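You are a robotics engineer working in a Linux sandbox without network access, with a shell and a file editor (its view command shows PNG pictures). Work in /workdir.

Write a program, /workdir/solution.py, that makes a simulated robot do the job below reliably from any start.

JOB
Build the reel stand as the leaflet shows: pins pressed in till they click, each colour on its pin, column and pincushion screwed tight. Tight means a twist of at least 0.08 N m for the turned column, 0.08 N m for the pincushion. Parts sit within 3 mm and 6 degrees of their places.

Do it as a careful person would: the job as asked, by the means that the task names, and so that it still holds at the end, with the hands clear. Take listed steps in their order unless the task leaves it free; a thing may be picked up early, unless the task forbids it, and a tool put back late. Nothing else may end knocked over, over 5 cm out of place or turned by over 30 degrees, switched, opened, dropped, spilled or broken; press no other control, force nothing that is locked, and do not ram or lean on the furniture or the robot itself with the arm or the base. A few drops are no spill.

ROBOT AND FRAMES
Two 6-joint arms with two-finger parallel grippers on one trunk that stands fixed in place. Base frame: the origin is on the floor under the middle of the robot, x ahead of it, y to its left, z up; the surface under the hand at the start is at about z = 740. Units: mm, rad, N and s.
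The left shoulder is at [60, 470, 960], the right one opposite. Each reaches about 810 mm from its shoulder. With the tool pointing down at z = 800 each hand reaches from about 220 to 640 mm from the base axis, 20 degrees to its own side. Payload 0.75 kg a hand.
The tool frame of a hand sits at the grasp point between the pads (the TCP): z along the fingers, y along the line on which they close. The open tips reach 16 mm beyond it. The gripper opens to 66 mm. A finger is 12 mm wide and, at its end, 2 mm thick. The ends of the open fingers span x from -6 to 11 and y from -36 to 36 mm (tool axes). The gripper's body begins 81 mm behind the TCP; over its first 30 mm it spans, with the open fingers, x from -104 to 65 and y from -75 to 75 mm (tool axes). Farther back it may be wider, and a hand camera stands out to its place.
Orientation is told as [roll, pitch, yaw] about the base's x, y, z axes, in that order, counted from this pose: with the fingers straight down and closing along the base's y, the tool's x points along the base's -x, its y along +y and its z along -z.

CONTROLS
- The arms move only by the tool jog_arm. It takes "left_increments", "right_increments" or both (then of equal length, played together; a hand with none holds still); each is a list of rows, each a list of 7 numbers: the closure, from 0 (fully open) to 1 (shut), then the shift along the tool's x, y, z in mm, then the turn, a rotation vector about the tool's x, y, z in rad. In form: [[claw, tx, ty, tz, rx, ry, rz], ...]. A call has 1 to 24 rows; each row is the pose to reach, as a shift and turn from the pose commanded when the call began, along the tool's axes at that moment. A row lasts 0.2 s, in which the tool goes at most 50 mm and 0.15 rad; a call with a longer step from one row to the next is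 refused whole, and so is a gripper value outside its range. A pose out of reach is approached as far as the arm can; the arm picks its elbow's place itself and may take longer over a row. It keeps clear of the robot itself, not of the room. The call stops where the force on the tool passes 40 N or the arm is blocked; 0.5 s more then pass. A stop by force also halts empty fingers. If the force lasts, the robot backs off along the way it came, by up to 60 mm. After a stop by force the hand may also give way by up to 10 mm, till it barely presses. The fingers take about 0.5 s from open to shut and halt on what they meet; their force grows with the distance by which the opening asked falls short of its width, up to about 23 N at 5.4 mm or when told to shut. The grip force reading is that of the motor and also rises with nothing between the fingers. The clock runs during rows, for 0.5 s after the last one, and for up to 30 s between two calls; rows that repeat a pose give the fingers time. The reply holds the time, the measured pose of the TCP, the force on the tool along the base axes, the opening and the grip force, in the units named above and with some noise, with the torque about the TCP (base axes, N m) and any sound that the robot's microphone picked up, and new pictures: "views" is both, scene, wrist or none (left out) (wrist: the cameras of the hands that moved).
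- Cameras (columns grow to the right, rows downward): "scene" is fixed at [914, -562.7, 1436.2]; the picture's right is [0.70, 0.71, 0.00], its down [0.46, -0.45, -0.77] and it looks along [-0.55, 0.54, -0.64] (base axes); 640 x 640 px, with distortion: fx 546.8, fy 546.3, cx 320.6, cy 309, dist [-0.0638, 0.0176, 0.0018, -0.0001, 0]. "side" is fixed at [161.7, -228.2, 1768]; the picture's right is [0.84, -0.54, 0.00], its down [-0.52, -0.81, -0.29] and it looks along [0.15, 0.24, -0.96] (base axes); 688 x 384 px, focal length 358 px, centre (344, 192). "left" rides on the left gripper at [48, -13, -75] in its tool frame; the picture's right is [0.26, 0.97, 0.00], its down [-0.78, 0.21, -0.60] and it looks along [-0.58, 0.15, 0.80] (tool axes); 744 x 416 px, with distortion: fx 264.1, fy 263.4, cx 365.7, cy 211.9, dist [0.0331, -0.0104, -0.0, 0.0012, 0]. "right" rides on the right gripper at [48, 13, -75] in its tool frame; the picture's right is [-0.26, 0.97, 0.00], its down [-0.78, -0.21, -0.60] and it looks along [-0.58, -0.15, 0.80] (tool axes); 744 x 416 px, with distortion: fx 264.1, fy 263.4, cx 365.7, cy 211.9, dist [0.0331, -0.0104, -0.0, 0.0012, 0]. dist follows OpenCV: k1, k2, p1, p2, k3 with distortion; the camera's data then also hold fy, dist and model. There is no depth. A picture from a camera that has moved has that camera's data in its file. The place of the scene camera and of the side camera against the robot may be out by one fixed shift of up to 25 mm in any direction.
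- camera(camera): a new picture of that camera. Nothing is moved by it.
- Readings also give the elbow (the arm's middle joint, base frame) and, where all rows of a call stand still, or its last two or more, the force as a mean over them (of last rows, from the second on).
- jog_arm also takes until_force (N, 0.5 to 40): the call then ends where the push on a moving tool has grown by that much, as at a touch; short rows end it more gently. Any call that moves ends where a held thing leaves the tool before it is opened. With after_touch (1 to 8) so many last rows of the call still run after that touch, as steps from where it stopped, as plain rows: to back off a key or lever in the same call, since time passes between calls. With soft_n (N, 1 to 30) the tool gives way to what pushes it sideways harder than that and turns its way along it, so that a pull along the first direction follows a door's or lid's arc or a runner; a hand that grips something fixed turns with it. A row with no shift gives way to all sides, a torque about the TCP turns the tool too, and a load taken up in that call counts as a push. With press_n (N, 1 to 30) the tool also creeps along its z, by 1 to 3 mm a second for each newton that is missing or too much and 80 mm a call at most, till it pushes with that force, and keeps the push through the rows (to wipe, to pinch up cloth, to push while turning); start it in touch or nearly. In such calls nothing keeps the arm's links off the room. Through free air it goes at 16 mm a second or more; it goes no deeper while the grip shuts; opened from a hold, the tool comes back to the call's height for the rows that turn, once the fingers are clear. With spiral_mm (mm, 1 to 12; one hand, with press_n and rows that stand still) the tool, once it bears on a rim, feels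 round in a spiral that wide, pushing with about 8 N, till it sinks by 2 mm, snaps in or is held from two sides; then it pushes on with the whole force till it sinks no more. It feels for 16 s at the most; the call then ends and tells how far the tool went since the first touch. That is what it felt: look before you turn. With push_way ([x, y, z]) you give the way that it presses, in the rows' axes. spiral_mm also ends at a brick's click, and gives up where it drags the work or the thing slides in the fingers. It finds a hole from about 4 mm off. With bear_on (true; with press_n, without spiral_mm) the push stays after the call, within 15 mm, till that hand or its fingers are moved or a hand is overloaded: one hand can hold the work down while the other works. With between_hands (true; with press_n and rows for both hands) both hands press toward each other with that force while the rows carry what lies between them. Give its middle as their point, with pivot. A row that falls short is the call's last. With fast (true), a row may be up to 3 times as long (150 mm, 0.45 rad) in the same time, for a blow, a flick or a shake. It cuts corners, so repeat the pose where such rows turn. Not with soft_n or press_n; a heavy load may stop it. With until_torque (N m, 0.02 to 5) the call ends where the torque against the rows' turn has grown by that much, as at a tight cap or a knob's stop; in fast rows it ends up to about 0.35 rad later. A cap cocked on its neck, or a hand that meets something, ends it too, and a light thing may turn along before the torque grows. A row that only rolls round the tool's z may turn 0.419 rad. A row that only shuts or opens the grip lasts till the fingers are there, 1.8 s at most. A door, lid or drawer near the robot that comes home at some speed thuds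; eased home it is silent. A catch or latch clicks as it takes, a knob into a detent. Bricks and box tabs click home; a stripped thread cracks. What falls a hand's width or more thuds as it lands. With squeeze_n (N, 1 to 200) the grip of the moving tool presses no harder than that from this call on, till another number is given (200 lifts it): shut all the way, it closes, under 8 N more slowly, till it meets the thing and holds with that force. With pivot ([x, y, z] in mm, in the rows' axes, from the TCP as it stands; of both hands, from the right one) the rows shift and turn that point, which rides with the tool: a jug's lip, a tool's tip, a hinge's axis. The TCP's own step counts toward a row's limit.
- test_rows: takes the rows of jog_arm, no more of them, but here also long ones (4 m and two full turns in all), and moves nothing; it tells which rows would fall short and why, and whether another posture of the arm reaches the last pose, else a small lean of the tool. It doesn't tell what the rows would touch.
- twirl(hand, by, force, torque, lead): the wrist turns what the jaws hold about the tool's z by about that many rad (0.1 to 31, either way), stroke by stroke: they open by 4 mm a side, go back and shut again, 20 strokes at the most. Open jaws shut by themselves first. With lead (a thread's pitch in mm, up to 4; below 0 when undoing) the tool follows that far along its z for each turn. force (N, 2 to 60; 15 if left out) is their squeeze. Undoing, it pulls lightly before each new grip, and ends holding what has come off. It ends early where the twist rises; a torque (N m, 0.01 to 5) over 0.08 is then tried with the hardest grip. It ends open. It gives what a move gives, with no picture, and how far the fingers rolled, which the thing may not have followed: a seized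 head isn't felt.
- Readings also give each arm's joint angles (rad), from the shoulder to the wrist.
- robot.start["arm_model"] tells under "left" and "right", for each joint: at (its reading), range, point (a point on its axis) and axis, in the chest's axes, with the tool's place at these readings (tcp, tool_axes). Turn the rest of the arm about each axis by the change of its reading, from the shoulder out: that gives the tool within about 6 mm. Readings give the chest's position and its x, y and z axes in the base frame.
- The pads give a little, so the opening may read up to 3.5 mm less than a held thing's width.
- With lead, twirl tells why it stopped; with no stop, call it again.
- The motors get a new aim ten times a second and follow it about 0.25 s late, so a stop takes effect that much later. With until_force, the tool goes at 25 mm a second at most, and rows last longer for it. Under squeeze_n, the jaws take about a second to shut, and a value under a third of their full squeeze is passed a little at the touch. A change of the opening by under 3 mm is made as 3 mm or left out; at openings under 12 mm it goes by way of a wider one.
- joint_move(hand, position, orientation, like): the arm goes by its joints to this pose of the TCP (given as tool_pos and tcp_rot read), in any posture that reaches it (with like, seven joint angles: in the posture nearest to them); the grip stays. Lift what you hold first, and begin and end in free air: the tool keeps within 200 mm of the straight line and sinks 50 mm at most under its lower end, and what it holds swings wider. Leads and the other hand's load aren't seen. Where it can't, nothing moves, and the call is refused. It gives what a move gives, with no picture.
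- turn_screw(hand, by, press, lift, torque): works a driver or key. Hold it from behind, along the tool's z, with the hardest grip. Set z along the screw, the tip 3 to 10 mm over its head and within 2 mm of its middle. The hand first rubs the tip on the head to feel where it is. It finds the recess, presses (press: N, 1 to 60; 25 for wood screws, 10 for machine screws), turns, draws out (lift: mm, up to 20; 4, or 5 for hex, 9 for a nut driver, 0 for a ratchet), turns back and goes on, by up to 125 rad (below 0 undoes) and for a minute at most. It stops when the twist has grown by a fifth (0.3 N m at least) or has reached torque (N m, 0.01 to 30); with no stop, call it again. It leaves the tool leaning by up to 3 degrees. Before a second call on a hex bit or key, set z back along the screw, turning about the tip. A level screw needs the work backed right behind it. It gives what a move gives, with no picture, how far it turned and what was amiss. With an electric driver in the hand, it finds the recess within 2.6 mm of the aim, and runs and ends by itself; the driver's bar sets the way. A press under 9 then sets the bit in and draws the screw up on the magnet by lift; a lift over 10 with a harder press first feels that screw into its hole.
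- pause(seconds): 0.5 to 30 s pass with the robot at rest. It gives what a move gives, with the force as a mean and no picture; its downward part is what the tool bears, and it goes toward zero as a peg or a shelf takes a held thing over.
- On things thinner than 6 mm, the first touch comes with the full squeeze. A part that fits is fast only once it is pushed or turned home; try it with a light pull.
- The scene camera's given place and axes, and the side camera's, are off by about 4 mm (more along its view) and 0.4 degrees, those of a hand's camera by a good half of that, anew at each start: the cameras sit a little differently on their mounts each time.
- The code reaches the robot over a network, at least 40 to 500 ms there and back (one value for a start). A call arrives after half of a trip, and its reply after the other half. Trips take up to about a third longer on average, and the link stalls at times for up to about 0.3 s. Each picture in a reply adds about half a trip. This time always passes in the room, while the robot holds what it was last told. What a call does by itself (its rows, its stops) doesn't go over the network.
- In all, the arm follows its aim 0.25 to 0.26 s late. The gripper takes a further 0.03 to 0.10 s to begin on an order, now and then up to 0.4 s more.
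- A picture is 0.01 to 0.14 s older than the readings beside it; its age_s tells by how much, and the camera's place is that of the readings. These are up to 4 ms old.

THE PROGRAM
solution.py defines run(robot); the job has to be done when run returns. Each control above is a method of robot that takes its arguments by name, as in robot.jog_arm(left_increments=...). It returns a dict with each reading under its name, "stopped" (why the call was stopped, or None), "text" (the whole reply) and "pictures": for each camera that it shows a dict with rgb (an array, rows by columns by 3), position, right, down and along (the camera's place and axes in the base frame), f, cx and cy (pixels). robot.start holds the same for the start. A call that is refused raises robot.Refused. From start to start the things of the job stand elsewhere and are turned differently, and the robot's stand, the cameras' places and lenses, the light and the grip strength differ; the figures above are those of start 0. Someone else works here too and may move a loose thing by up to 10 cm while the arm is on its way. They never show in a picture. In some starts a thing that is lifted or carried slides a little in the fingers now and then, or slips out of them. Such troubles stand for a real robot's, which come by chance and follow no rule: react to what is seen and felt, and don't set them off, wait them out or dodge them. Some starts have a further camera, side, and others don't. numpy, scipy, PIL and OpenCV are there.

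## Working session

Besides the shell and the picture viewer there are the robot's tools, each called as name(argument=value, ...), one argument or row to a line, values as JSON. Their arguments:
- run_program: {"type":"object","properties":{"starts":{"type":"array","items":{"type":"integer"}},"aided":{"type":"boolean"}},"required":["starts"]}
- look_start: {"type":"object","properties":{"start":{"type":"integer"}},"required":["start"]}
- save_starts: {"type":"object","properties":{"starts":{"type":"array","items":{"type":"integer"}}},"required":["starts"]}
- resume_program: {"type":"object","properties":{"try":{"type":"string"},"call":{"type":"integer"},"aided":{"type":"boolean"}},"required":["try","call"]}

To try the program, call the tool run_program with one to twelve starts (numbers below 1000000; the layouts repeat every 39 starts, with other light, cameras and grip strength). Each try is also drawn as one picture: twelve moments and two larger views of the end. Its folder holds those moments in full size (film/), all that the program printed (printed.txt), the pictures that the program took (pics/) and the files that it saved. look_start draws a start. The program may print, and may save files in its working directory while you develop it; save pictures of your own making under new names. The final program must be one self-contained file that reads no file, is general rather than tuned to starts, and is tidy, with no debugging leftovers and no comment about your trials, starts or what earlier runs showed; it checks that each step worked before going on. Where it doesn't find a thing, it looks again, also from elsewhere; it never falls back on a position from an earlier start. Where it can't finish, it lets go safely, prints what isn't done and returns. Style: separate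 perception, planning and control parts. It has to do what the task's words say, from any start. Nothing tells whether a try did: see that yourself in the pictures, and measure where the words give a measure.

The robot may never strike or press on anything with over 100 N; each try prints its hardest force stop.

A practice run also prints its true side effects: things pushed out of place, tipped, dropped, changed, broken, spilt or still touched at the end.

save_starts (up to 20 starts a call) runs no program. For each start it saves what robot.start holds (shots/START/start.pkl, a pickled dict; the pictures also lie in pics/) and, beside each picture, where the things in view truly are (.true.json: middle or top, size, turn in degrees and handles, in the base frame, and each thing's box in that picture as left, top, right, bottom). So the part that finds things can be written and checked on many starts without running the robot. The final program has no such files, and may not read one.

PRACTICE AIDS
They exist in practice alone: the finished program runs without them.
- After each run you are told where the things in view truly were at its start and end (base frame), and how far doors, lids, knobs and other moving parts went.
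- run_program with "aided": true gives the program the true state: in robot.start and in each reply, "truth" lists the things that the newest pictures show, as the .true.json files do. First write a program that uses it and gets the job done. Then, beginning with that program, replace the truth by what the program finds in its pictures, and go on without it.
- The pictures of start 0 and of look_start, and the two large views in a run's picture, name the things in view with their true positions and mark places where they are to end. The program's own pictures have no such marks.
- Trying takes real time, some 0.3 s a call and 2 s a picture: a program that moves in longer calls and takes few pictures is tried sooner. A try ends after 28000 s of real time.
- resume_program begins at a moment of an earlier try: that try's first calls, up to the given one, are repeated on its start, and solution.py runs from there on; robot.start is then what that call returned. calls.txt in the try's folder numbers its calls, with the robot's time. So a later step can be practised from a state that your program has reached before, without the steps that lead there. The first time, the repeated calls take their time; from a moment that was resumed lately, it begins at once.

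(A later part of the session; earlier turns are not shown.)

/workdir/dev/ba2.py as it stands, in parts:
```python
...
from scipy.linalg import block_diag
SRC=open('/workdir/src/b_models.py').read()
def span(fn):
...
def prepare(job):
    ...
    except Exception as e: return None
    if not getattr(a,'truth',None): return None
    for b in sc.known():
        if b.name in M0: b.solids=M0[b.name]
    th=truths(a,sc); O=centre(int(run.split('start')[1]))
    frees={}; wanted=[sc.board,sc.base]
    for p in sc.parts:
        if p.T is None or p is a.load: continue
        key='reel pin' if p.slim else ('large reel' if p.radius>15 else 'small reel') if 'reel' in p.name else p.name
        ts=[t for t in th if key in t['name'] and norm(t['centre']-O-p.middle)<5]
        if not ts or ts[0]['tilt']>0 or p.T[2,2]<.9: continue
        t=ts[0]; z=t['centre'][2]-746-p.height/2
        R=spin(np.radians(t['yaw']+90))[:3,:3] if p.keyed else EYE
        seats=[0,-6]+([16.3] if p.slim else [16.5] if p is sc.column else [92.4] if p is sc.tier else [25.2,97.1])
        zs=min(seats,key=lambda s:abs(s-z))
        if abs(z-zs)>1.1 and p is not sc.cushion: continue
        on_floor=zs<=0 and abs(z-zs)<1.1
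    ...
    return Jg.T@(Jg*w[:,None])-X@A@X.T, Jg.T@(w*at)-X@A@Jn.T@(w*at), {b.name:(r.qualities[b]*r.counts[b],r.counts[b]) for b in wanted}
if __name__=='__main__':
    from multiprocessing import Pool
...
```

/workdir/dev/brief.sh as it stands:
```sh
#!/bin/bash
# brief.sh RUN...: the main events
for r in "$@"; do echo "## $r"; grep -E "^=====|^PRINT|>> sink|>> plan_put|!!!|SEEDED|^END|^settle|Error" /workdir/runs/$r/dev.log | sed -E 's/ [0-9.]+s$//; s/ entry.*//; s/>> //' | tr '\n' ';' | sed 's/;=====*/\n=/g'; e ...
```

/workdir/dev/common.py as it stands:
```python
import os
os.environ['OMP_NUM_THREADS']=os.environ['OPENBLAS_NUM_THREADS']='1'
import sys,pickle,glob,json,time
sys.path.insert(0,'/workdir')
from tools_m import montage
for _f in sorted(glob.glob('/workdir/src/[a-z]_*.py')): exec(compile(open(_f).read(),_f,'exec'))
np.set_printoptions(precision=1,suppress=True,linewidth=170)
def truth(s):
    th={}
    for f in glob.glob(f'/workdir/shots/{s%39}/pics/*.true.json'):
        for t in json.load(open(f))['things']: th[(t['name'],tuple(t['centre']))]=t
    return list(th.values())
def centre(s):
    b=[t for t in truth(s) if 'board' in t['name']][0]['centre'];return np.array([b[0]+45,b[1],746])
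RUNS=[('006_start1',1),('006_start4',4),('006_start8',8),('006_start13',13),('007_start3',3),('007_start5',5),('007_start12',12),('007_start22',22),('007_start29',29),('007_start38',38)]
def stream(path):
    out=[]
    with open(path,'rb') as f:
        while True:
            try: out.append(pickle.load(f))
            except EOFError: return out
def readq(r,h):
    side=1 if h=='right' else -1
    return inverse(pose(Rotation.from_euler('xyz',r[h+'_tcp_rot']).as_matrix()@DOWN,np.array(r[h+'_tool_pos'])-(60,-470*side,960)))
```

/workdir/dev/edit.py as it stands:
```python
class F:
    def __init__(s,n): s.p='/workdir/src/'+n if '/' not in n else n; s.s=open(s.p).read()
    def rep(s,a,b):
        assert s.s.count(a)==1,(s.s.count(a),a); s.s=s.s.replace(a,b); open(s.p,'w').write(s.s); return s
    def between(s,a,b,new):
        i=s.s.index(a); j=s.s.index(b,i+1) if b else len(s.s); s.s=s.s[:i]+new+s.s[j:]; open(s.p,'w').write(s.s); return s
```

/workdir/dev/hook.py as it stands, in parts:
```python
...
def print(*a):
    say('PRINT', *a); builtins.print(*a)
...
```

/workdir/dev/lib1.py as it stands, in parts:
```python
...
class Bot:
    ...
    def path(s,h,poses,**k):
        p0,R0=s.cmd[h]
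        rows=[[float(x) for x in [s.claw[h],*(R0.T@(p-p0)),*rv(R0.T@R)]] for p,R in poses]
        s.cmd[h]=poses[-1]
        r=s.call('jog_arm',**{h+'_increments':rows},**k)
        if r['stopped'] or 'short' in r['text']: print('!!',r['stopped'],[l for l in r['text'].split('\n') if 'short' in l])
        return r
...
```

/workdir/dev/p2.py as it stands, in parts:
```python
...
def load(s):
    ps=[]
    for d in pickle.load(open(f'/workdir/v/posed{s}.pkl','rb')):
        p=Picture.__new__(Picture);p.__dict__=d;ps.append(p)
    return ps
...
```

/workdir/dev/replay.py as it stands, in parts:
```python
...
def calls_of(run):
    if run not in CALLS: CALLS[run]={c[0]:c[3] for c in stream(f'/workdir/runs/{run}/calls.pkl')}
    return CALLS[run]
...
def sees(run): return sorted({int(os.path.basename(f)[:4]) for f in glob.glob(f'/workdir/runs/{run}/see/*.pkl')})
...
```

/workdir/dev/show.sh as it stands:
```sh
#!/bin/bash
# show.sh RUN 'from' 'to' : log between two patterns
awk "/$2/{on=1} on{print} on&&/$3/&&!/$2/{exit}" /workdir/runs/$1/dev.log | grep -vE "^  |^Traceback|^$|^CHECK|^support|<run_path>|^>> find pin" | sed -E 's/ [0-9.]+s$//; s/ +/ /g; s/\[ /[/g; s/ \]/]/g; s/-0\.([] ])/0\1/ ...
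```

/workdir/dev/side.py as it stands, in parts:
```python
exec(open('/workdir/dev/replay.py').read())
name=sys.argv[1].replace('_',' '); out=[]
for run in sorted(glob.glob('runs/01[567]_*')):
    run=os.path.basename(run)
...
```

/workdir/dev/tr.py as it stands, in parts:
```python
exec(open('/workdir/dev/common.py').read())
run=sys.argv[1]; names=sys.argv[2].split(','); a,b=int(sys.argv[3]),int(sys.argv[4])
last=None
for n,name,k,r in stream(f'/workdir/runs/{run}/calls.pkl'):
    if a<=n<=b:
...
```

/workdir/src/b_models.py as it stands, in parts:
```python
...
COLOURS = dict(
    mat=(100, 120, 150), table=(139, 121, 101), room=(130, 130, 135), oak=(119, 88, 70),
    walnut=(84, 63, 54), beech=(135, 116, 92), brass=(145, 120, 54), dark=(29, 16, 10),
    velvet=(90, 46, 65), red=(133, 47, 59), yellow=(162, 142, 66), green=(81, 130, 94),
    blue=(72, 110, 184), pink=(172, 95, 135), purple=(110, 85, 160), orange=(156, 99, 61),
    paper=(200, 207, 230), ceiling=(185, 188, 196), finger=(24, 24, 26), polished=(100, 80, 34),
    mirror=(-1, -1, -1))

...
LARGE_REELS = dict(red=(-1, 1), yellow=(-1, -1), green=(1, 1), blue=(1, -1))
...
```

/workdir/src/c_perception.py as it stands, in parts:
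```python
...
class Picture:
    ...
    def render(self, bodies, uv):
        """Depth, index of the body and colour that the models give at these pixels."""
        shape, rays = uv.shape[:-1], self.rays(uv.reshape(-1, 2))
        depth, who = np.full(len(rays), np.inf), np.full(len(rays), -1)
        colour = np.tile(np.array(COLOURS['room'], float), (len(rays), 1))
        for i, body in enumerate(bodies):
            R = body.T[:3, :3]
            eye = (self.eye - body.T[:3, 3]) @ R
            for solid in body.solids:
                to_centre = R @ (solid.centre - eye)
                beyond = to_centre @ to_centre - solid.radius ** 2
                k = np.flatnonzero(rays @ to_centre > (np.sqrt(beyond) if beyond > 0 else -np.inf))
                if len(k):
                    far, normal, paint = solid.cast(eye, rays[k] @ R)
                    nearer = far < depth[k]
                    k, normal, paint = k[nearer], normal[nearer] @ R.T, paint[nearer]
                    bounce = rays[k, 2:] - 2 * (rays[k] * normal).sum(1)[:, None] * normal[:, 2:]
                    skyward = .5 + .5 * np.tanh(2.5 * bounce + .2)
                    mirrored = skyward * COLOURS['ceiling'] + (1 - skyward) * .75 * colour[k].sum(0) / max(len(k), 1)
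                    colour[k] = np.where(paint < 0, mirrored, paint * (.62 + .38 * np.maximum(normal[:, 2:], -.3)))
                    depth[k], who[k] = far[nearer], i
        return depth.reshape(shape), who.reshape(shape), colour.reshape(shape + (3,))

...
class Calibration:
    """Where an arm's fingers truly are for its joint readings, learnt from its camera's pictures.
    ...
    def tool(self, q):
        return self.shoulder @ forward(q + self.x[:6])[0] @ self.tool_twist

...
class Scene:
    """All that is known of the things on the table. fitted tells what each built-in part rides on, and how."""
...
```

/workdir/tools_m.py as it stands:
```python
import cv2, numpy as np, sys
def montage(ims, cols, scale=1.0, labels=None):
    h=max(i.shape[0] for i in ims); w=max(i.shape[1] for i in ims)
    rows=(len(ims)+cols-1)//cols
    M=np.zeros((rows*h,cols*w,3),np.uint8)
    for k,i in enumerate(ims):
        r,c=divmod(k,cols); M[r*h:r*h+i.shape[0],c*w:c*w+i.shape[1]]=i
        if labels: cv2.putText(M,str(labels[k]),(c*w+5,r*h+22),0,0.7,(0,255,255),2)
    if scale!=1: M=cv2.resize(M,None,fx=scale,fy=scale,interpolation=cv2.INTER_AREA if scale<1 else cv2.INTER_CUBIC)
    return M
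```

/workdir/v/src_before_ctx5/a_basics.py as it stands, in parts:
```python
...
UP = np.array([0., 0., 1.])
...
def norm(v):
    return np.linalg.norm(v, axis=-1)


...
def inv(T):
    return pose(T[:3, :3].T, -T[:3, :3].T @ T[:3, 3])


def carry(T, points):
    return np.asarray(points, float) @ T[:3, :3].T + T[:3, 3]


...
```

View /workdir/v/a.png

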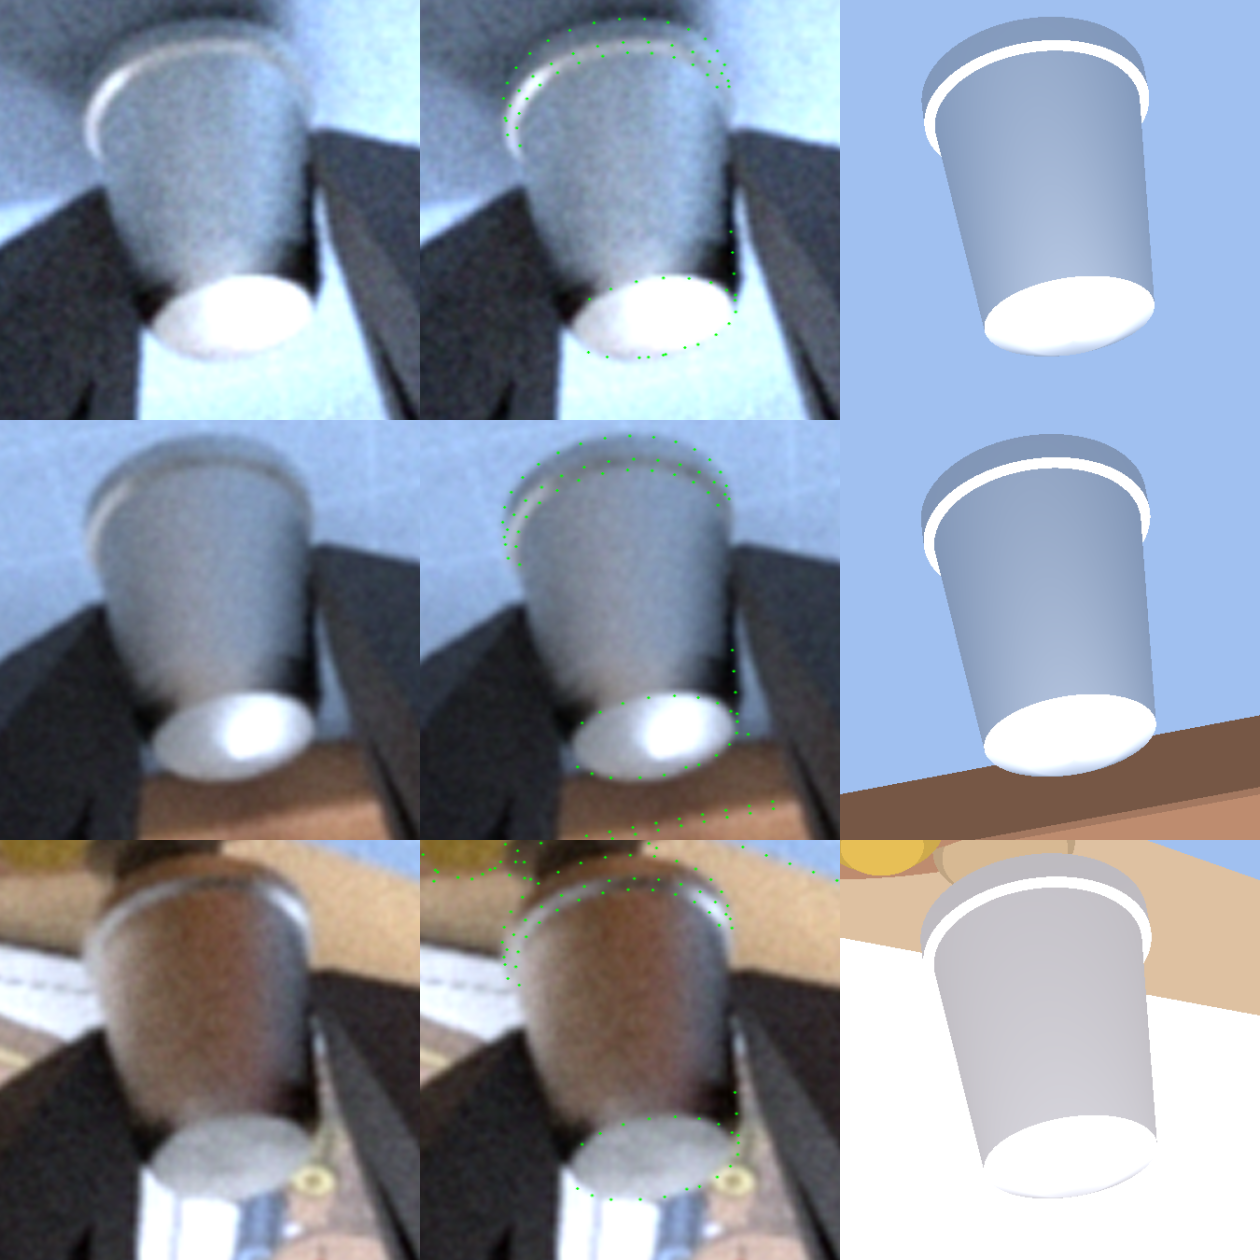

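```bash
cd /workdir; python - <<'E'
exec(open('/workdir/dev/edit.py').read())
f=F('c_perception.py')
f.rep("""(1 - skyward) * .75 * colour[k].sum(0) / max(len(k), 1)""","""(1 - skyward) * COLOURS['steel']""")
F('b_models.py').rep("mirror=(-1, -1, -1))","steel=(74, 80, 92), mirror=(-1, -1, -1))")
E
cat > dev/carries.py <<'E'
exec(open('/workdir/dev/replay.py').read())
def key_of(name): return 'reel pin' if name.startswith('pin ') else ('large reel' if name.split()[0] in LARGE_REELS else 'small reel') if 'reel' in name else name
def things(r):
    t=r.get('truth') or []; return t['things'] if isinstance(t,dict) else t
H=dict(Scene().__dict__); HEIGHT={p.name:p.height for p in Scene().parts}
def carries(run):
    out=[]; calls=calls_of(run); O=centre(int(run.split('start')[1])); last=None
    for n in sees(run):
        for tag in ('','b','bb'):
            f=f'/workdir/runs/{run}/see/{n:04d}{tag}.pkl'
            if not os.path.exists(f): continue
            d=pickle.load(open(f,'rb'))
            if d['load']:
                if last!=d['load']: out.append([])
                out[-1].append((n,tag,d))
            last=d['load']
    return out,calls,O
if __name__=='__main__':
  for run in sorted(glob.glob('runs/01[567]_*')):
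    run=os.path.basename(run); cs,calls,O=carries(run)
    for c in cs:
        name=c[0][2]['load']; rel=[]
        for n,tag,d in c:
            cal=Calibration.__new__(Calibration); cal.__dict__=d['cal']; tool=cal.tool(d['q']); mid=carry(tool@d['in_hand'],UP*HEIGHT[name]/2)
            ts=[t for t in things(calls.get(n,{})) if key_of(name) in t['name']]
            if not ts: continue
            t=min(ts,key=lambda t:norm(t['centre']-O-mid)); rel.append((n,carry(inv(tool),t['centre']-O),t['tilt'],tool[2,:3]))
        if len(rel)>1:
            d=np.array([r[1]-rel[0][1] for r in rel])
            if norm(d).max()>2.4:
                print(run,name,'down in tool',-rel[-1][3].round(1),' '.join(f'#{r[0]}{x.round().astype(int)}t{r[2]}' for r,x in list(zip(rel,d))[:7]).replace('[ ','[').replace('  ',' '))
E
python dev/carries.py
```

```text
015_start0 pin 3 down in tool [ 0.9 -0.   0.5] #124[0 0 0]t1 #126[1 0 1]t0 #127[0 1 0]t0 #128[2 1 1]t2 #134[1 1 1]t1 #135[0 1 0]t2 #141[1 1 1]t2
015_start51 column down in tool [0.2 0.  1. ] #15[0 0 0]t0 #17[0 0 0]t0 #18[0 -1 2]t1 #19[1 0 3]t0 #23[0 -1 3]t0 #24[0 -1 3]t0
016_start4 green reel down in tool [ 0.5 -0.   0.9] #258[0 0 0]t0 #260[1 1 0]t0 #261[0 1 -1]t0 #262[2 1 0]t0
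017_start2 pin 2 down in tool [0.5 0.  0.8] #69[0 0 0]t0 #70[1 2 0]t3 #71[0 1 0]t2
017_start2 pin 3 down in tool [ 0.6 -0.   0.8] #120[0 0 0]t1 #122[2 1 1]t3 #123[0 0 1]t3 #130[0 0 1]t2 #131[0 1 2]t2 #137[1 0 1]t2 #138[0 1 1]t2
017_start2 blue reel down in tool [0.3 0.  0.9] #445[0 0 0]t1 #447[1 -1 0]t1 #448[4 0 17]t2 #449[3 0 15]t0 #457[6 2 12]t7 #458[5 1 12]t2
017_start23 pin 2 down in tool [0.2 0.  1. ] #20[0 0 0]t1 #21[-2 1 -2]t2 #22[0 -1 0]t2
017_start23 pin 3 down in tool [ 0.5 -0.   0.9] #89[0 0 0]t0 #90[-1 0 -2]t1 #91[-1 -1 0]t1
017_start23 yellow reel down in tool [ 0.6 -0.   0.8] #308[0 0 0]t16 #310[1 -1 0]t16 #312[0 -2 -1]t1 #313[1 -3 0]t1
017_start51 column down in tool [0.2 0.  1. ] #15[0 0 0]t0 #17[0 0 1]t0 #18[1 0 0]t1 #19[0 0 1]t0 #22[0 1 1]t1 #23[0 0 0]t1 #29[1 -1 3]t1
017_start56 column down in tool [ 0.1 -0.   1. ] #15[0 0 0]t0 #17[0 1 5]t1 #19[-1 0 6]t1 #20[0 -1 5]t1 #29[0 -1 4]t10 #30[0 0 4]t3
017_start56 column down in tool [ 0.1 -0.   1. ] #37[0 0 0]t0 #39[-1 0 0]t0 #41[1 -1 0]t0 #42[-1 -1 -1]t0 #48[0 -1 0]t2 #49[0 -1 -1]t0 #53[0 -1 0]t2
017_start56 upper tier down in tool [0.1 0.  1. ] #190[0 0 0]t0 #192[0 -1 1]t0 #194[0 0 5]t1 #195[0 0 4]t0
017_start65 pincushion down in tool [0.5 0.  0.9] #197[0 0 0]t0 #199[1 1 0]t1 #201[2 -1 0]t1 #202[2 -1 0]t0
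```

```bash
cd /workdir; for r in runs/01[67]_*; do grep -B5 -A3 "!!!.*pop" $r/dev.log | grep -E "lower|sink|line_up|!!!|^#[0-9]+ t|^--" | sed -E "s/ open.*//; s/ +/ /g; s/ entry.*//; s/ offset.*//; s/jog_arm !!! None//" | tr '\n' ';' | sed 's/;--;/\n/g' | sed "s|^|${r##*/} |"; echo; done | grep -v '^$' | cut -c1-520; grep -c "" /dev/null; grep -h "!!!" runs/01[67]_*/dev.log | sed -E 's/#[0-9]+ //' | sort | uniq -c | sort -rn | head
```

```text
016_start4 #223 t540 approach r err[-1.3 -1.2 -1.4] F[-6 -4 3];#224 t542 approach r err[ 0.3 -0.3 0. ] F[1 1 2];#225 t544 press_home r err[ 0.8 -0.2 1.9] F[-1 -1 3];#226 t546 press_home r err[1.9 0.9 4.7] F[0 0 5];#229  snap;#230  pop;#231  snap;#231 t554 press_home r err[0.9 0.2 2.7] F[-1 -1 -1]
016_start4 #262 t641 approach r err[ 0.3 -1.1 -0.8] F[0 1 2];#263 t643 approach r err[-0.3 0.3 0.3] F[ 0 -1 1];>> line_up miss[-0.36 0.05 51.38];#264 t645 sink r err[-0.5 -0.1 -1.1] F[-2 -2 1];#265  pop;#265 t647 sink r err[-0.4 -0.3 -2.3] F[ 0 -1 0];#266  snap;#266 t649 sink r err[-0. -0.2 0.1] F[2 1 2];
017_start2 #409 t1063 r err[-2.4 -2.7 -3.4] F[-4 -3 0];#410 t1065 r err[ 0.5 0.6 -0.6] F[0 1 1];>> line_up miss[ 0.62 0.61 50.53];#411 t1067 r err[-0.8 -0.8 -2. ] F[-2 -2 1];#412 t1069 r err[-0.4 -0.6 -0.5] F[-2 -1 1];#413  pop;#413 t1071 r err[-0.5 -0.8 -1.7] F[0 1 0];#414 t1073 r err[-0.1 -0.3 -0. ] F[1 1 1];#415 t1076 r err[ 0.3 -0.6 0.3] F[1 1 2]
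017_start2 #447 t1161 r err[-1.4 -1. -1.4] F[ 2 2 -2];#448 t1166 r err[-0.1 -2.2 1.1] F[-4 -2 3];#449  pop;#449 t1169 r err[ 0.6 -1.9 -0.5] F[-1 0 0];#450 t1172 r err[1. 5.1 8.8] F[-1 1 12];
017_start23 #235 t684 l err[-0.8 0.9 0.2] F[ 2 -1 1];>> line_up miss[-0.24 0.41 51.54];#236 t686 l err[-1.1 -0.2 -1. ] F[ 0 -1 1];#237 t687 l err[-0.5 -0.5 -0.4] F[ 2 -2 1];#238  pop;#238 t689 l err[-0.7 0.5 -3. ] F[-3 3 0];#239  snap;#239 t691 l err[0.5 0.2 0.1] F[0 0 1];#240 t694 l err[ 0.5 -0.3 -1.2] F[ 1 -2 2];#241 t696 l err[0.1 0.2 0.2] F[ 0 -1 1];#242  pop;#242 t698 l err[-0.1 1. -1.8] F[-2 2 2];#243 t700 l err[ 0.1 0.7 -0.5] F[0 0 1];#244 t702 l err[0.2 1. 0.3] F[-5 4 5]
017_start23 #271 t776 r err[ 0.1 -0.2 0.2] F[-1 0 1];#272 t777 r err[0.1 0.1 0.9] F[0 0 1];#273 t780 r err[0.8 0.3 1.8] F[1 1 0];#274 t782 r err[0.6 0.4 0.9] F[ 0 -1 2];#275 t784 r err[-0. -0.1 1.1] F[0 1 1];#276  pop;#276 t786 r err[-0.4 -0.5 0.5] F[-1 -1 0];#277 t788 r err[-0.4 -0.5 -0. ] F[-3 -1 1];#278 t790 r err[-0.1 -0.4 1.6] F[1 1 4]
017_start23 #313 t882 l err[-0.4 0.5 0.7] F[1 0 1];>> line_up miss[-0.14 0.01 51.93];#314 t884 l err[-0.8 0.3 -2. ] F[0 0 1];#315  pop;#315 t886 l err[-1. 1.1 -2.1] F[-2 4 0];#316 t888 l err[-0.3 0.6 -2.4] F[-1 3 1];#317 t890 l err[-0.2 0.3 -1.7] F[-1 1 1];
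0
     23 jog_arm !!! None snap
      8 jog_arm !!! None pop
      2 jog_arm !!! stopped in row 14 (right hand): the held thing left the tool; the commanded pose is now the measured one None
      1 jog_arm !!! stopped in row 7 (right hand): the held thing left the tool; the commanded pose is now the measured one None
      1 jog_arm !!! stopped in row 22 (right hand): the held thing left the tool; the commanded pose is now the measured one None
```

```bash
cd /workdir; dev/brief.sh 017_start2 | cut -c1-900 | head -8; dev/show.sh 017_start2 '=== pin for the green' '=== pin for the yellow' | sed -E 's/see . q[0-9.]+ n[0-9]+ //; s/yaw.*//; s/ open.*//' | sed -n 12,62p
```

```text
## 017_start2
SEEDED thimble (array([-184.,  -58.,   11.]), 0, 88.0)
= pin for the blue reel t40 cpu22;plan_put cost 0.2 pitch 18 arc 0;sink pin 1 miss[1.24 0.06 9.31];sink pin 1 miss[0.84 0.23 1.68];PRINT pin for the blue reel: pin 1 did not click;#60 jog_arm !!! None snap
= pin for the green reel t168 cpu26;plan_put cost 0.6 pitch 33 arc 0;sink pin 2 miss[0.74 0.59 1.37];#88 jog_arm !!! None snap
= pin for the yellow reel t236 cpu31;plan_put cost 0.5 pitch 28 arc 0;sink pin 3 miss[ 0.25 -0.1  -0.29];plan_put cost 0.6 pitch 32 arc 0;sink pin 3 miss[ 1.57  0.87 10.08];sink pin 3 miss[0.6  0.66 9.24];sink pin 3 miss[0.89 0.01 9.05];sink pin 3 miss[ 1.84  0.76 10.19];sink pin 3 miss[ 0.61 -0.18  9.05];sink pin 3 miss[0.54 0.61 9.75];sink pin 3 miss[1.77 0.14 9.78];sink pin 3 miss[ 1.48  0.2  10.06];PRINT pin for the yellow reel: the pin 3 does not go in;plan_put cost 0.7 pitch 35 arc 0;plan_put cost 0.7 pitch 35 arc 0;sink pin 3 miss[1.16 0.22 8.71];sink pin 3 miss[0.93 1.98 9.87];sink pin 3 miss[2.04 1.62 9.5 ];sink pin 3 miss[0.2  0.62 1.2 ];#220 jog_arm !!! None snap
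= pin for the red reel t551 cpu43;plan_put cost inf pitch 43 arc 0;PRINT pin for the red reel: the pin 4 cannot be put there as it is held;plan_put cost 1.2 pitch 43 arc 0;plan_put cost 1.2 pitch 43 arc 0;sink pin 4 miss[-0.1  -0.34  0.18];plan_put cost inf pitch 44 arc 0;PRINT pin for the red reel: the pin 4 cannot be put there as it is held;plan_put cost 1.5 pitch 44 arc 0;plan_put cost 1.5 pitch 44 arc 0;sink pin 4 miss[ 0.14 -0.03  0.62];plan_put cost inf pitch 44 arc 0;PRINT pin for the red reel: the pin 4 cannot be put there as it is held;plan_put cost 1.2 pitch 44 arc 0;plan_put cost 1.2 pitch 44 arc 0;sink pin 4 miss[-0.69 -0.58  0.15];PRINT GIVEN UP pin for the red reel did not work out
= column t707 cpu49;settle column 0.64;plan_put cost 0.8 pitch 5 arc 240;sink column miss[-0.01 -1.   13.13];sink column miss[ 1.13 -0.44 13.23];sink column miss[-0.02  0.6  13.24];sink column miss[-0.7  -0.65 13.31];sink column miss[-0.14  1.6  13.57];sink column miss[-1.81  0.35 13.35];sink column miss[ 1.03 -0.15 13.67];sink column miss[ 1.58 -1.11  5.21]
= green reel t1026 cpu57;settle green reel 0.81;plan_put cost 0.5 pitch 30 arc 0;#413 jog_arm !!! None pop;sink green reel miss[ 0.51 -1.08  1.45]
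#66 t183 r err[-0.4 0.9 -0.8] F[-6 -5 2]
#66 tool[0.1 -0.1 -0.1] base[0 0.1]
#67 tool[0 0.1 0.1] base[0 0.1]
#68 t187 r err[0 0.8 1.] F[4 4 -2]
#69 t189 r err[-1.4 1.6 -0.4] F[0 0 -3]
#69 tool[0.3 -0.5 0] base[0 0.1] | pin 2 q0.97 n49 d[-0.6 -0.2 0.7] [0.2 -2.1 -0.2] z50.4 err[-0.8 -0.2 -0.1] tilt 2/0 
>> plan_put cost 0.6 pitch 33 arc 0
#70 t194 r err[-2.9 -1.1 -1.3] F[-3 -2 0]
#70 tool[0.2 1.3 -0.1] base[0.2 -0.4] | pin 2 q0.93 n28 d[0 0 0] [-0.2 0 0.1] z39.7 err[0.4 0 0.2] tilt 1/3 
#71 t196 r err[-3.1 -0.5 -1.6] F[-4 -4 1]
#71 tool[-0.4 0.1 0.4] base[0.3 -1.2] | pin 2 q0.90 n30 d[0.1 0 0.1] [0 0 0] z26.8 err[-0.3 0.3 0.3] tilt 0/2 
#72 t199 r err[-0.2 0.9 -0.2] F[-3 -4 0]
#73 t201 r err[0.5 0.6 0.4] F[-4 -2 1]
#74 t203 r err[1. -1.3 0.7] F[-2 -2 2]
#75 t206 r err[-0.1 -0.7 -0.6] F[-3 -3 1]
>> line_up miss[-0.05 -0.72 11.29] offset[0 0]
#76 t207 r err[0.7 0 0.2] F[-2 -2 2]
#77 t209 r err[0.7 0.2 1.8] F[-3 0 1]
#78 t211 r err[0.3 0.2 0.3] F[-3 -2 2]
#79 t213 r err[0.6 0.3 1.6] F[-4 -3 2]
#80 t215 r err[0.7 0.5 4.5] F[-7 -6 7]
>> sink pin 2 miss[0.74 0.59 1.37] entry 8.9
#82 t219 r err[2.4 0.7 1.7] F[4 4 -3]
#82 tool[0.4 -0.2 -0.1] base[0.3 -0.2]
#83 t223 r err[-2.6 -1.1 -2.7] F[-4 -2 0]
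#83 tool[0.1 -0.8 -0.4] base[-0.2 -0.1]
#84 t226 r err[-0.3 0.2 0.1] F[1 1 1]
#85 t228 r err[0.1 0.4 1.9] F[1 1 4]
#86 t229 r err[1.4 1.5 4.6] F[-1 0 6]
#88 jog_arm !!! None snap
#90 t236 r err[-2.6 -1.1 -3.2] F[-1 0 -3]
#90 tool[0.1 0 -0.1] base[-0.2 0]
========== pin for the yellow reel t236 cpu31
```

```bash
cd /workdir; cat > dev/pins.py <<'E'
exec(open('/workdir/dev/common.py').read())
run=sys.argv[1]; last=None; O=centre(int(run.split('start')[1]))
for n,name,k,r in stream(f'/workdir/runs/{run}/calls.pkl'):
    t=r.get('truth'); o=last
    if t:
        t=t['things'] if isinstance(t,dict) else t
        ps=sorted([x for x in t if 'pin' == x['name'][-3:] and np.abs(np.array(x['centre'])-O)[:2].max()<60 and x['centre'][2]<795],key=lambda x:(round((x['centre'][0]-O[0])/45),round((x['centre'][1]-O[1])/45)))
        o=' | '.join(f"{np.sign(np.array(x['centre'])-O)[:2].astype(int)} z{x['centre'][2]:.0f} {x['foot_top_z']} t{x['tilt']}" for x in ps)
    if (o!=last or r.get('heard')) and int(sys.argv[2])<=n<=int(sys.argv[3]): print(n,o.replace('.0',''),r.get('heard') or '')
    last=o
E
python dev/pins.py 017_start23 0 70 | head -20; python dev/pins.py 017_start23 228 330| head -40;  python - <<'E'
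exec(open('/workdir/dev/common.py').read())
for n,name,k,r in stream('/workdir/runs/017_start23/calls.pkl'):
    if n in(238,239): print(r['text'][:900])
E
```

```text
1  
25 [-1  1] z793 [764, 822] t2 
26 [-1  1] z792 [763, 820] t2 
28 [-1  1] z792 [763, 820] t0 
37  
46 [ 1 -1] z792 [763, 820] t1 
49 [ 1 -1] z792 [763, 820] t0 
53 [ 1 -1] z792 [763, 820] t1 
54 [ 1 -1] z792 [763, 820] t4 
55 [ 1 -1] z791 [763, 820] t5 
56 [ 1 -1] z791 [762, 819] t2 snap
57 [ 1 -1] z791 [762, 819] t0 
238 [-1 -1] z791 [762, 819] t0 | [-1  1] z791 [762, 819] t0 | [ 1 -1] z791 [762, 819] t0 | [1 1] z791 [762, 819] t1 pop
239 [-1 -1] z791 [762, 819] t0 | [-1  1] z791 [762, 819] t0 | [ 1 -1] z791 [762, 819] t0 | [1 1] z791 [762, 819] t0 snap
240 [-1 -1] z791 [762, 819] t0 | [-1  1] z791 [762, 819] t0 | [ 1 -1] z791 [762, 819] t0 | [1 1] z790 [762, 819] t0 
242 [-1 -1] z791 [762, 819] t0 | [-1  1] z791 [762, 819] t0 | [ 1 -1] z791 [762, 819] t0 | [1 1] z791 [762, 819] t2 pop
245 [-1 -1] z791 [762, 819] t0 | [-1  1] z791 [762, 819] t0 | [ 1 -1] z791 [762, 819] t0 | [1 1] z790 [762, 819] t0 
276 [-1 -1] z791 [762, 819] t0 | [-1  1] z791 [762, 819] t0 | [ 1 -1] z791 [762, 819] t2 | [1 1] z790 [762, 819] t0 pop
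277 [-1 -1] z791 [762, 819] t0 | [-1  1] z791 [762, 819] t0 | [ 1 -1] z791 [762, 819] t3 | [1 1] z790 [762, 819] t0 
278 [-1 -1] z791 [762, 819] t0 | [-1  1] z791 [762, 819] t0 | [ 1 -1] z791 [762, 819] t1 | [1 1] z790 [762, 819] t0 
279 [-1 -1] z791 [762, 819] t0 | [-1  1] z791 [762, 819] t0 | [ 1 -1] z790 [762, 819] t0 | [1 1] z790 [762, 819] t0 
296 [-1 -1] z791 [762, 819] t0 | [-1  1] z790 [762, 819] t0 | [ 1 -1] z790 [762, 819] t0 | [1 1] z790 [762, 819] t0 
299 [-1 -1] z791 [762, 819] t0 | [-1  1] z791 [762, 819] t0 | [ 1 -1] z790 [762, 819] t0 | [1 1] z790 [762, 819] t0 
315 [-1 -1] z791 [762, 819] t1 | [-1  1] z791 [762, 819] t0 | [ 1 -1] z790 [762, 819] t0 | [1 1] z790 [762, 819] t0 pop
320 [-1 -1] z791 [762, 819] t2 | [-1  1] z791 [762, 819] t0 | [ 1 -1] z790 [762, 819] t0 | [1 1] z790 [762, 819] t0 
321 [-1 -1] z791 [762, 819] t1 | [-1  1] z791 [762, 819] t0 | [ 1 -1] z790 [762, 819] t0 | [1 1] z790 [762, 819] t0 
time: 689.2
left_tool_pos: [533.2, 0.0, 846.1]
left_tcp_rot: [0.096, -0.48, -0.848]
left_contact_force: [-2.8, 2.9, 0.0]
left_ft_torque: [-0.07, -0.01, 0.0]
left_opening: 30.4
left_grasp_force: 30.9
left_joint angles: [0.805, 0.963, 0.0, 0.806, -0.098, 0.892, 0.021]
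left_elbow: [254.0, 267.8, 1082.0]
right_tool_pos: [319.6, -429.2, 999.5]
right_tcp_rot: [0.002, -0.002, -0.002]
right_contact_force: [1.0, -0.1, -0.4]
right_ft_torque: [0.0, 0.0, -0.01]
right_opening: 38.5
right_grasp_force: 0.1
right_joint angles: [0.155, -0.295, 0.0, 2.084, 0.002, 1.351, 0.155]
right_elbow: [29.9, -474.9, 1263.9]
left joints allow a turn about the tool's z of: [2.967, -2.967]
chest position: [0.2, -0.0, 959.9]
chest axes: [[1.0, 0.0, 0.0], [0.0, 1.0, 0.0], [0.0, 0.0, 1.0]]
heard: pop
time: 691.4
left_tool_pos: [534.2, -0.5, 840.2]
left_tcp_rot: [0.098, -0.485, -0.851]
left_contact_force: [0.4, 0.1, 1.3]
left_ft_torque: [0.09, 0.07, 0.0]
left_opening: 30.4
left_grasp_force: 31.1
left_joint angles: [0.805, 0.972, 0.0, 0.813, -0.099, 0.871, 0.021]
left_elbow: [255.0, 267.0, 1080.0]
right_tool_pos: [319.5, -429.2, 999.5]
right_tcp_rot: [0.002, -0.002, -0.003]
right_contact_force: [0.3, 0.7, -0.6]
right_ft_torque: [0.01, 0.03, 0.03]
right_opening: 38.5
right_grasp_force: 0.0
right_joint angles: [0.154, -0.295, 0.0, 2.086, 0.002, 1.351, 0.155]
right_elbow: [29.9, -474.9, 1263.9]
left joints allow a turn about the tool's z of: [2.967, -2.967]
chest position: [0.2, -0.0, 959.9]
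chest axes: [[1.0, 0.0, 0.0], [0.0, 1.0, 0.0], [0.0, 0.0, 1.0]]
heard: snap
```

```bash
cd /workdir; dev/show.sh 017_start2 '=== pin for the yellow' '=== pin for the red' | sed -E 's/see . q[0-9.]+ n[0-9]+ //; s/yaw.*//; s/ open.*//; s/ F\[.*//; s/ t[0-9]+ r / /' | sed -n 28,84p; python - <<'E'
import re,glob,numpy as np
# drift from line-up to touch, and outcomes, for pins
for f in sorted(glob.glob('/workdir/runs/01[67]_*/dev.log')):
    s=open(f).read(); o=[]
    for m in re.finditer(r'>> line_up miss\[([^\]]*)\] offset\[([^\]]*)\][^>]*>> sink pin \d miss\[([^\]]*)\] entry (\S+)',s):
        a,off,b=[np.array(m.group(i).split(),float) for i in (1,2,3)]
        o.append(f"{'S' if m.group(4)=='8.9' else 'H'}({a[0]:.1f},{a[1]:.1f})>({b[0]:.1f},{b[1]:.1f}){'ok' if b[2]<4.5 else 'X'}")
    if o: print(f.split('/')[3],' '.join(o))
E
```

```text
#105 t280 l err[0.3 0.1 -0.9]
#106 t282 l err[0.4 -0.1 -0.3]
#107 t284 l err[0.8 -0.6 0.2]
#108 t286 l err[1. -0.6 2.4]
#109 t288 l err[0.2 -0.1 0.5]
#110 t289 l err[0.6 -0.5 3.4]
>> sink pin 3 miss[0.25 -0.1 -0.29] entry 12.1
#112 t293 l err[1.8 -4. 2.4]
>> plan pin 3 cost 3.5 right pitch 35 to [-44.79 -46.18 16.23]
#113 t300 l err[-0.1 -0.2 1.2]
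#114 err[-1.3 -2.4 -1.8]
#114 tool[-0.5 0.3 0.5] base[0.3 -1.3]
#115 err[-2.3 -2.1 -1.9]
#115 tool[-0.3 0 -0.2] base[0.3 -1.3]
#116 err[-0.6 -1.4 -1.]
#116 tool[0.1 0 0] base[0.3 -1.3]
#117 err[0 1.6 0]
#117 tool[0 -0.1 0] base[0.3 -1.3]
#118 tool[0 0 0] base[0.3 -1.3]
#119 err[0.1 1.1 0.3]
#120 err[0.4 0.5 2.2]
#120 tool[0.4 -0.4 0.3] base[0.3 -1.3] | pin 3 q0.96 n54 d[-1.1 -0.3 0.6] [0.6 -2.7 -0.4] z53.7 err[-0.3 -0.9 0.2] tilt 3/1 
>> plan_put cost 0.6 pitch 32 arc 0
#122 err[-0.5 0.2 2.4]
#122 tool[-0.7 -0.5 -1.1] base[0.4 -0.1] | pin 3 q0.96 n31 d[0.2 -0.1 0.4] [0.2 0 -0.1] z41.9 err[0 -0.5 0.4] tilt 1/3 
#123 err[-0.5 -1.1 0]
#123 tool[-0.4 0.1 0] base[0.3 -0.1] | pin 3 q0.96 n31 d[0 0 0] [0 0 0] z28.1 err[-0.5 -1.1 0.6] tilt 0/3 
#124 err[-1.5 -0.5 -0.9]
#125 err[-0.5 0.5 -1.8]
#126 err[1.1 0.8 1.7]
#127 err[0.8 0.8 2.]
>> line_up miss[0.99 0.88 13.87] offset[0 0]
#128 err[1.3 0.7 1.2]
#129 err[1.7 1. 4.2]
>> sink pin 3 miss[1.57 0.87 10.08] entry 8.9
#130 err[-1.7 -0.1 -1.5]
#130 tool[0.3 -0.1 0.1] base[0.2 0] | pin 3 q0.93 n31 d[0.2 0 -0.1] [0 0.5 0] z39.8 err[-0.1 -1.2 0.3] tilt 1/2 
#131 err[-0.9 -1.3 -0.5]
#131 tool[-0.2 0 -0.2] base[0.3 0] | pin 3 q0.84 n31 d[0 0 0] [0 0 0] z27.3 err[0.1 -1.3 0.8] tilt 0/2 
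#132 err[1.3 -0.3 -1.6]
#133 err[0.5 0.1 0.8]
#134 err[-0.3 0.9 -0.1]
>> line_up miss[-0.37 0.98 11.85] offset[0 0]
#135 err[0.6 0.5 0.5]
#136 err[0.9 0.3 3.3]
>> sink pin 3 miss[0.6 0.66 9.24] entry 8.9
#137 err[-0.2 -0.3 -0.9]
#137 tool[0.1 -0.1 0.1] base[0.4 0] | pin 3 q0.93 n31 d[0.1 0 -0.1] [-0.1 0.3 0.1] z40.3 err[0.2 -0.4 0.8] tilt 0/2 
#138 err[3.3 0.9 2.4]
#138 tool[-0.1 0.1 -0.2] base[0.4 0] | pin 3 q0.93 n31 d[0 0 0] [0 0 0] z30.3 err[0.4 -1.1 -0.2] tilt 1/2 
#139 err[-1.1 -0.3 -0.6]
#140 err[1.5 0 0.7]
#141 err[-2.2 0 -0.9]
#142 err[-1.7 -0.6 -1.9]
#143 err[-1.4 -0.1 0.1]
>> line_up miss[-1.7 -0.37 11.97] offset[-0.2 -0.2]
#144 err[0.9 0.2 0.2]
016_start21 S(0.0,-0.2)>(0.9,-0.2)ok S(-0.5,-0.4)>(0.8,0.1)ok S(0.4,0.0)>(1.6,1.1)X S(0.2,-0.1)>(1.1,1.1)X S(-0.2,-0.8)>(0.5,0.1)ok S(0.1,0.8)>(-0.1,0.2)X S(0.6,-1.1)>(-0.3,-0.4)X S(1.1,-0.9)>(0.3,-0.1)ok
016_start4 S(-0.1,0.9)>(1.1,0.2)X S(-0.0,0.4)>(0.9,-0.6)X S(0.2,0.8)>(0.8,-0.4)ok S(0.3,-0.4)>(0.7,-0.2)ok S(0.3,-0.0)>(0.5,-0.6)X S(0.7,1.0)>(0.4,0.5)ok S(-0.4,-0.2)>(1.0,0.9)ok S(0.6,0.6)>(0.3,0.2)X S(-1.2,-0.8)>(0.6,-2.5)X S(0.1,-1.0)>(-0.1,0.2)ok S(-0.3,-0.0)>(0.3,-0.3)ok S(-0.3,0.9)>(0.3,0.2)X S(-0.7,0.4)>(0.1,-0.9)X S(-0.1,0.7)>(0.9,0.1)ok
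016_start8 S(-0.3,0.3)>(1.0,-1.2)ok S(0.1,-0.3)>(0.4,-1.2)X S(0.1,0.5)>(0.4,0.8)ok S(0.5,0.0)>(0.1,-0.5)ok S(-0.1,0.5)>(0.7,-0.6)ok
017_start2 S(0.6,0.1)>(1.2,0.1)X S(-0.6,-0.1)>(0.8,0.2)ok S(-0.1,-0.7)>(0.7,0.6)ok H(0.6,-1.3)>(0.2,-0.1)ok S(1.0,0.9)>(1.6,0.9)X S(-0.4,1.0)>(0.6,0.7)X S(-1.7,-0.4)>(0.9,0.0)X S(0.0,0.1)>(1.8,0.8)X S(-0.4,-0.3)>(0.6,-0.2)X S(-1.1,0.3)>(0.5,0.6)X S(-0.5,-0.2)>(1.8,0.1)X S(-1.3,-0.1)>(1.5,0.2)X S(1.0,-0.3)>(1.2,0.2)X S(-0.7,-0.0)>(0.9,2.0)X S(0.5,0.0)>(2.0,1.6)X S(-0.7,0.5)>(0.2,0.6)ok H(0.8,0.6)>(-0.1,-0.3)ok H(1.2,-0.1)>(0.1,-0.0)ok H(-0.5,-0.4)>(-0.7,-0.6)ok
017_start23 S(0.2,0.1)>(-0.0,0.2)ok S(0.9,-0.0)>(1.3,-0.2)ok S(0.0,-0.3)>(0.8,-0.3)ok S(-0.2,0.1)>(-0.4,-0.2)ok S(-0.5,-0.1)>(-0.1,-0.3)X S(1.3,0.5)>(0.5,0.5)ok
```

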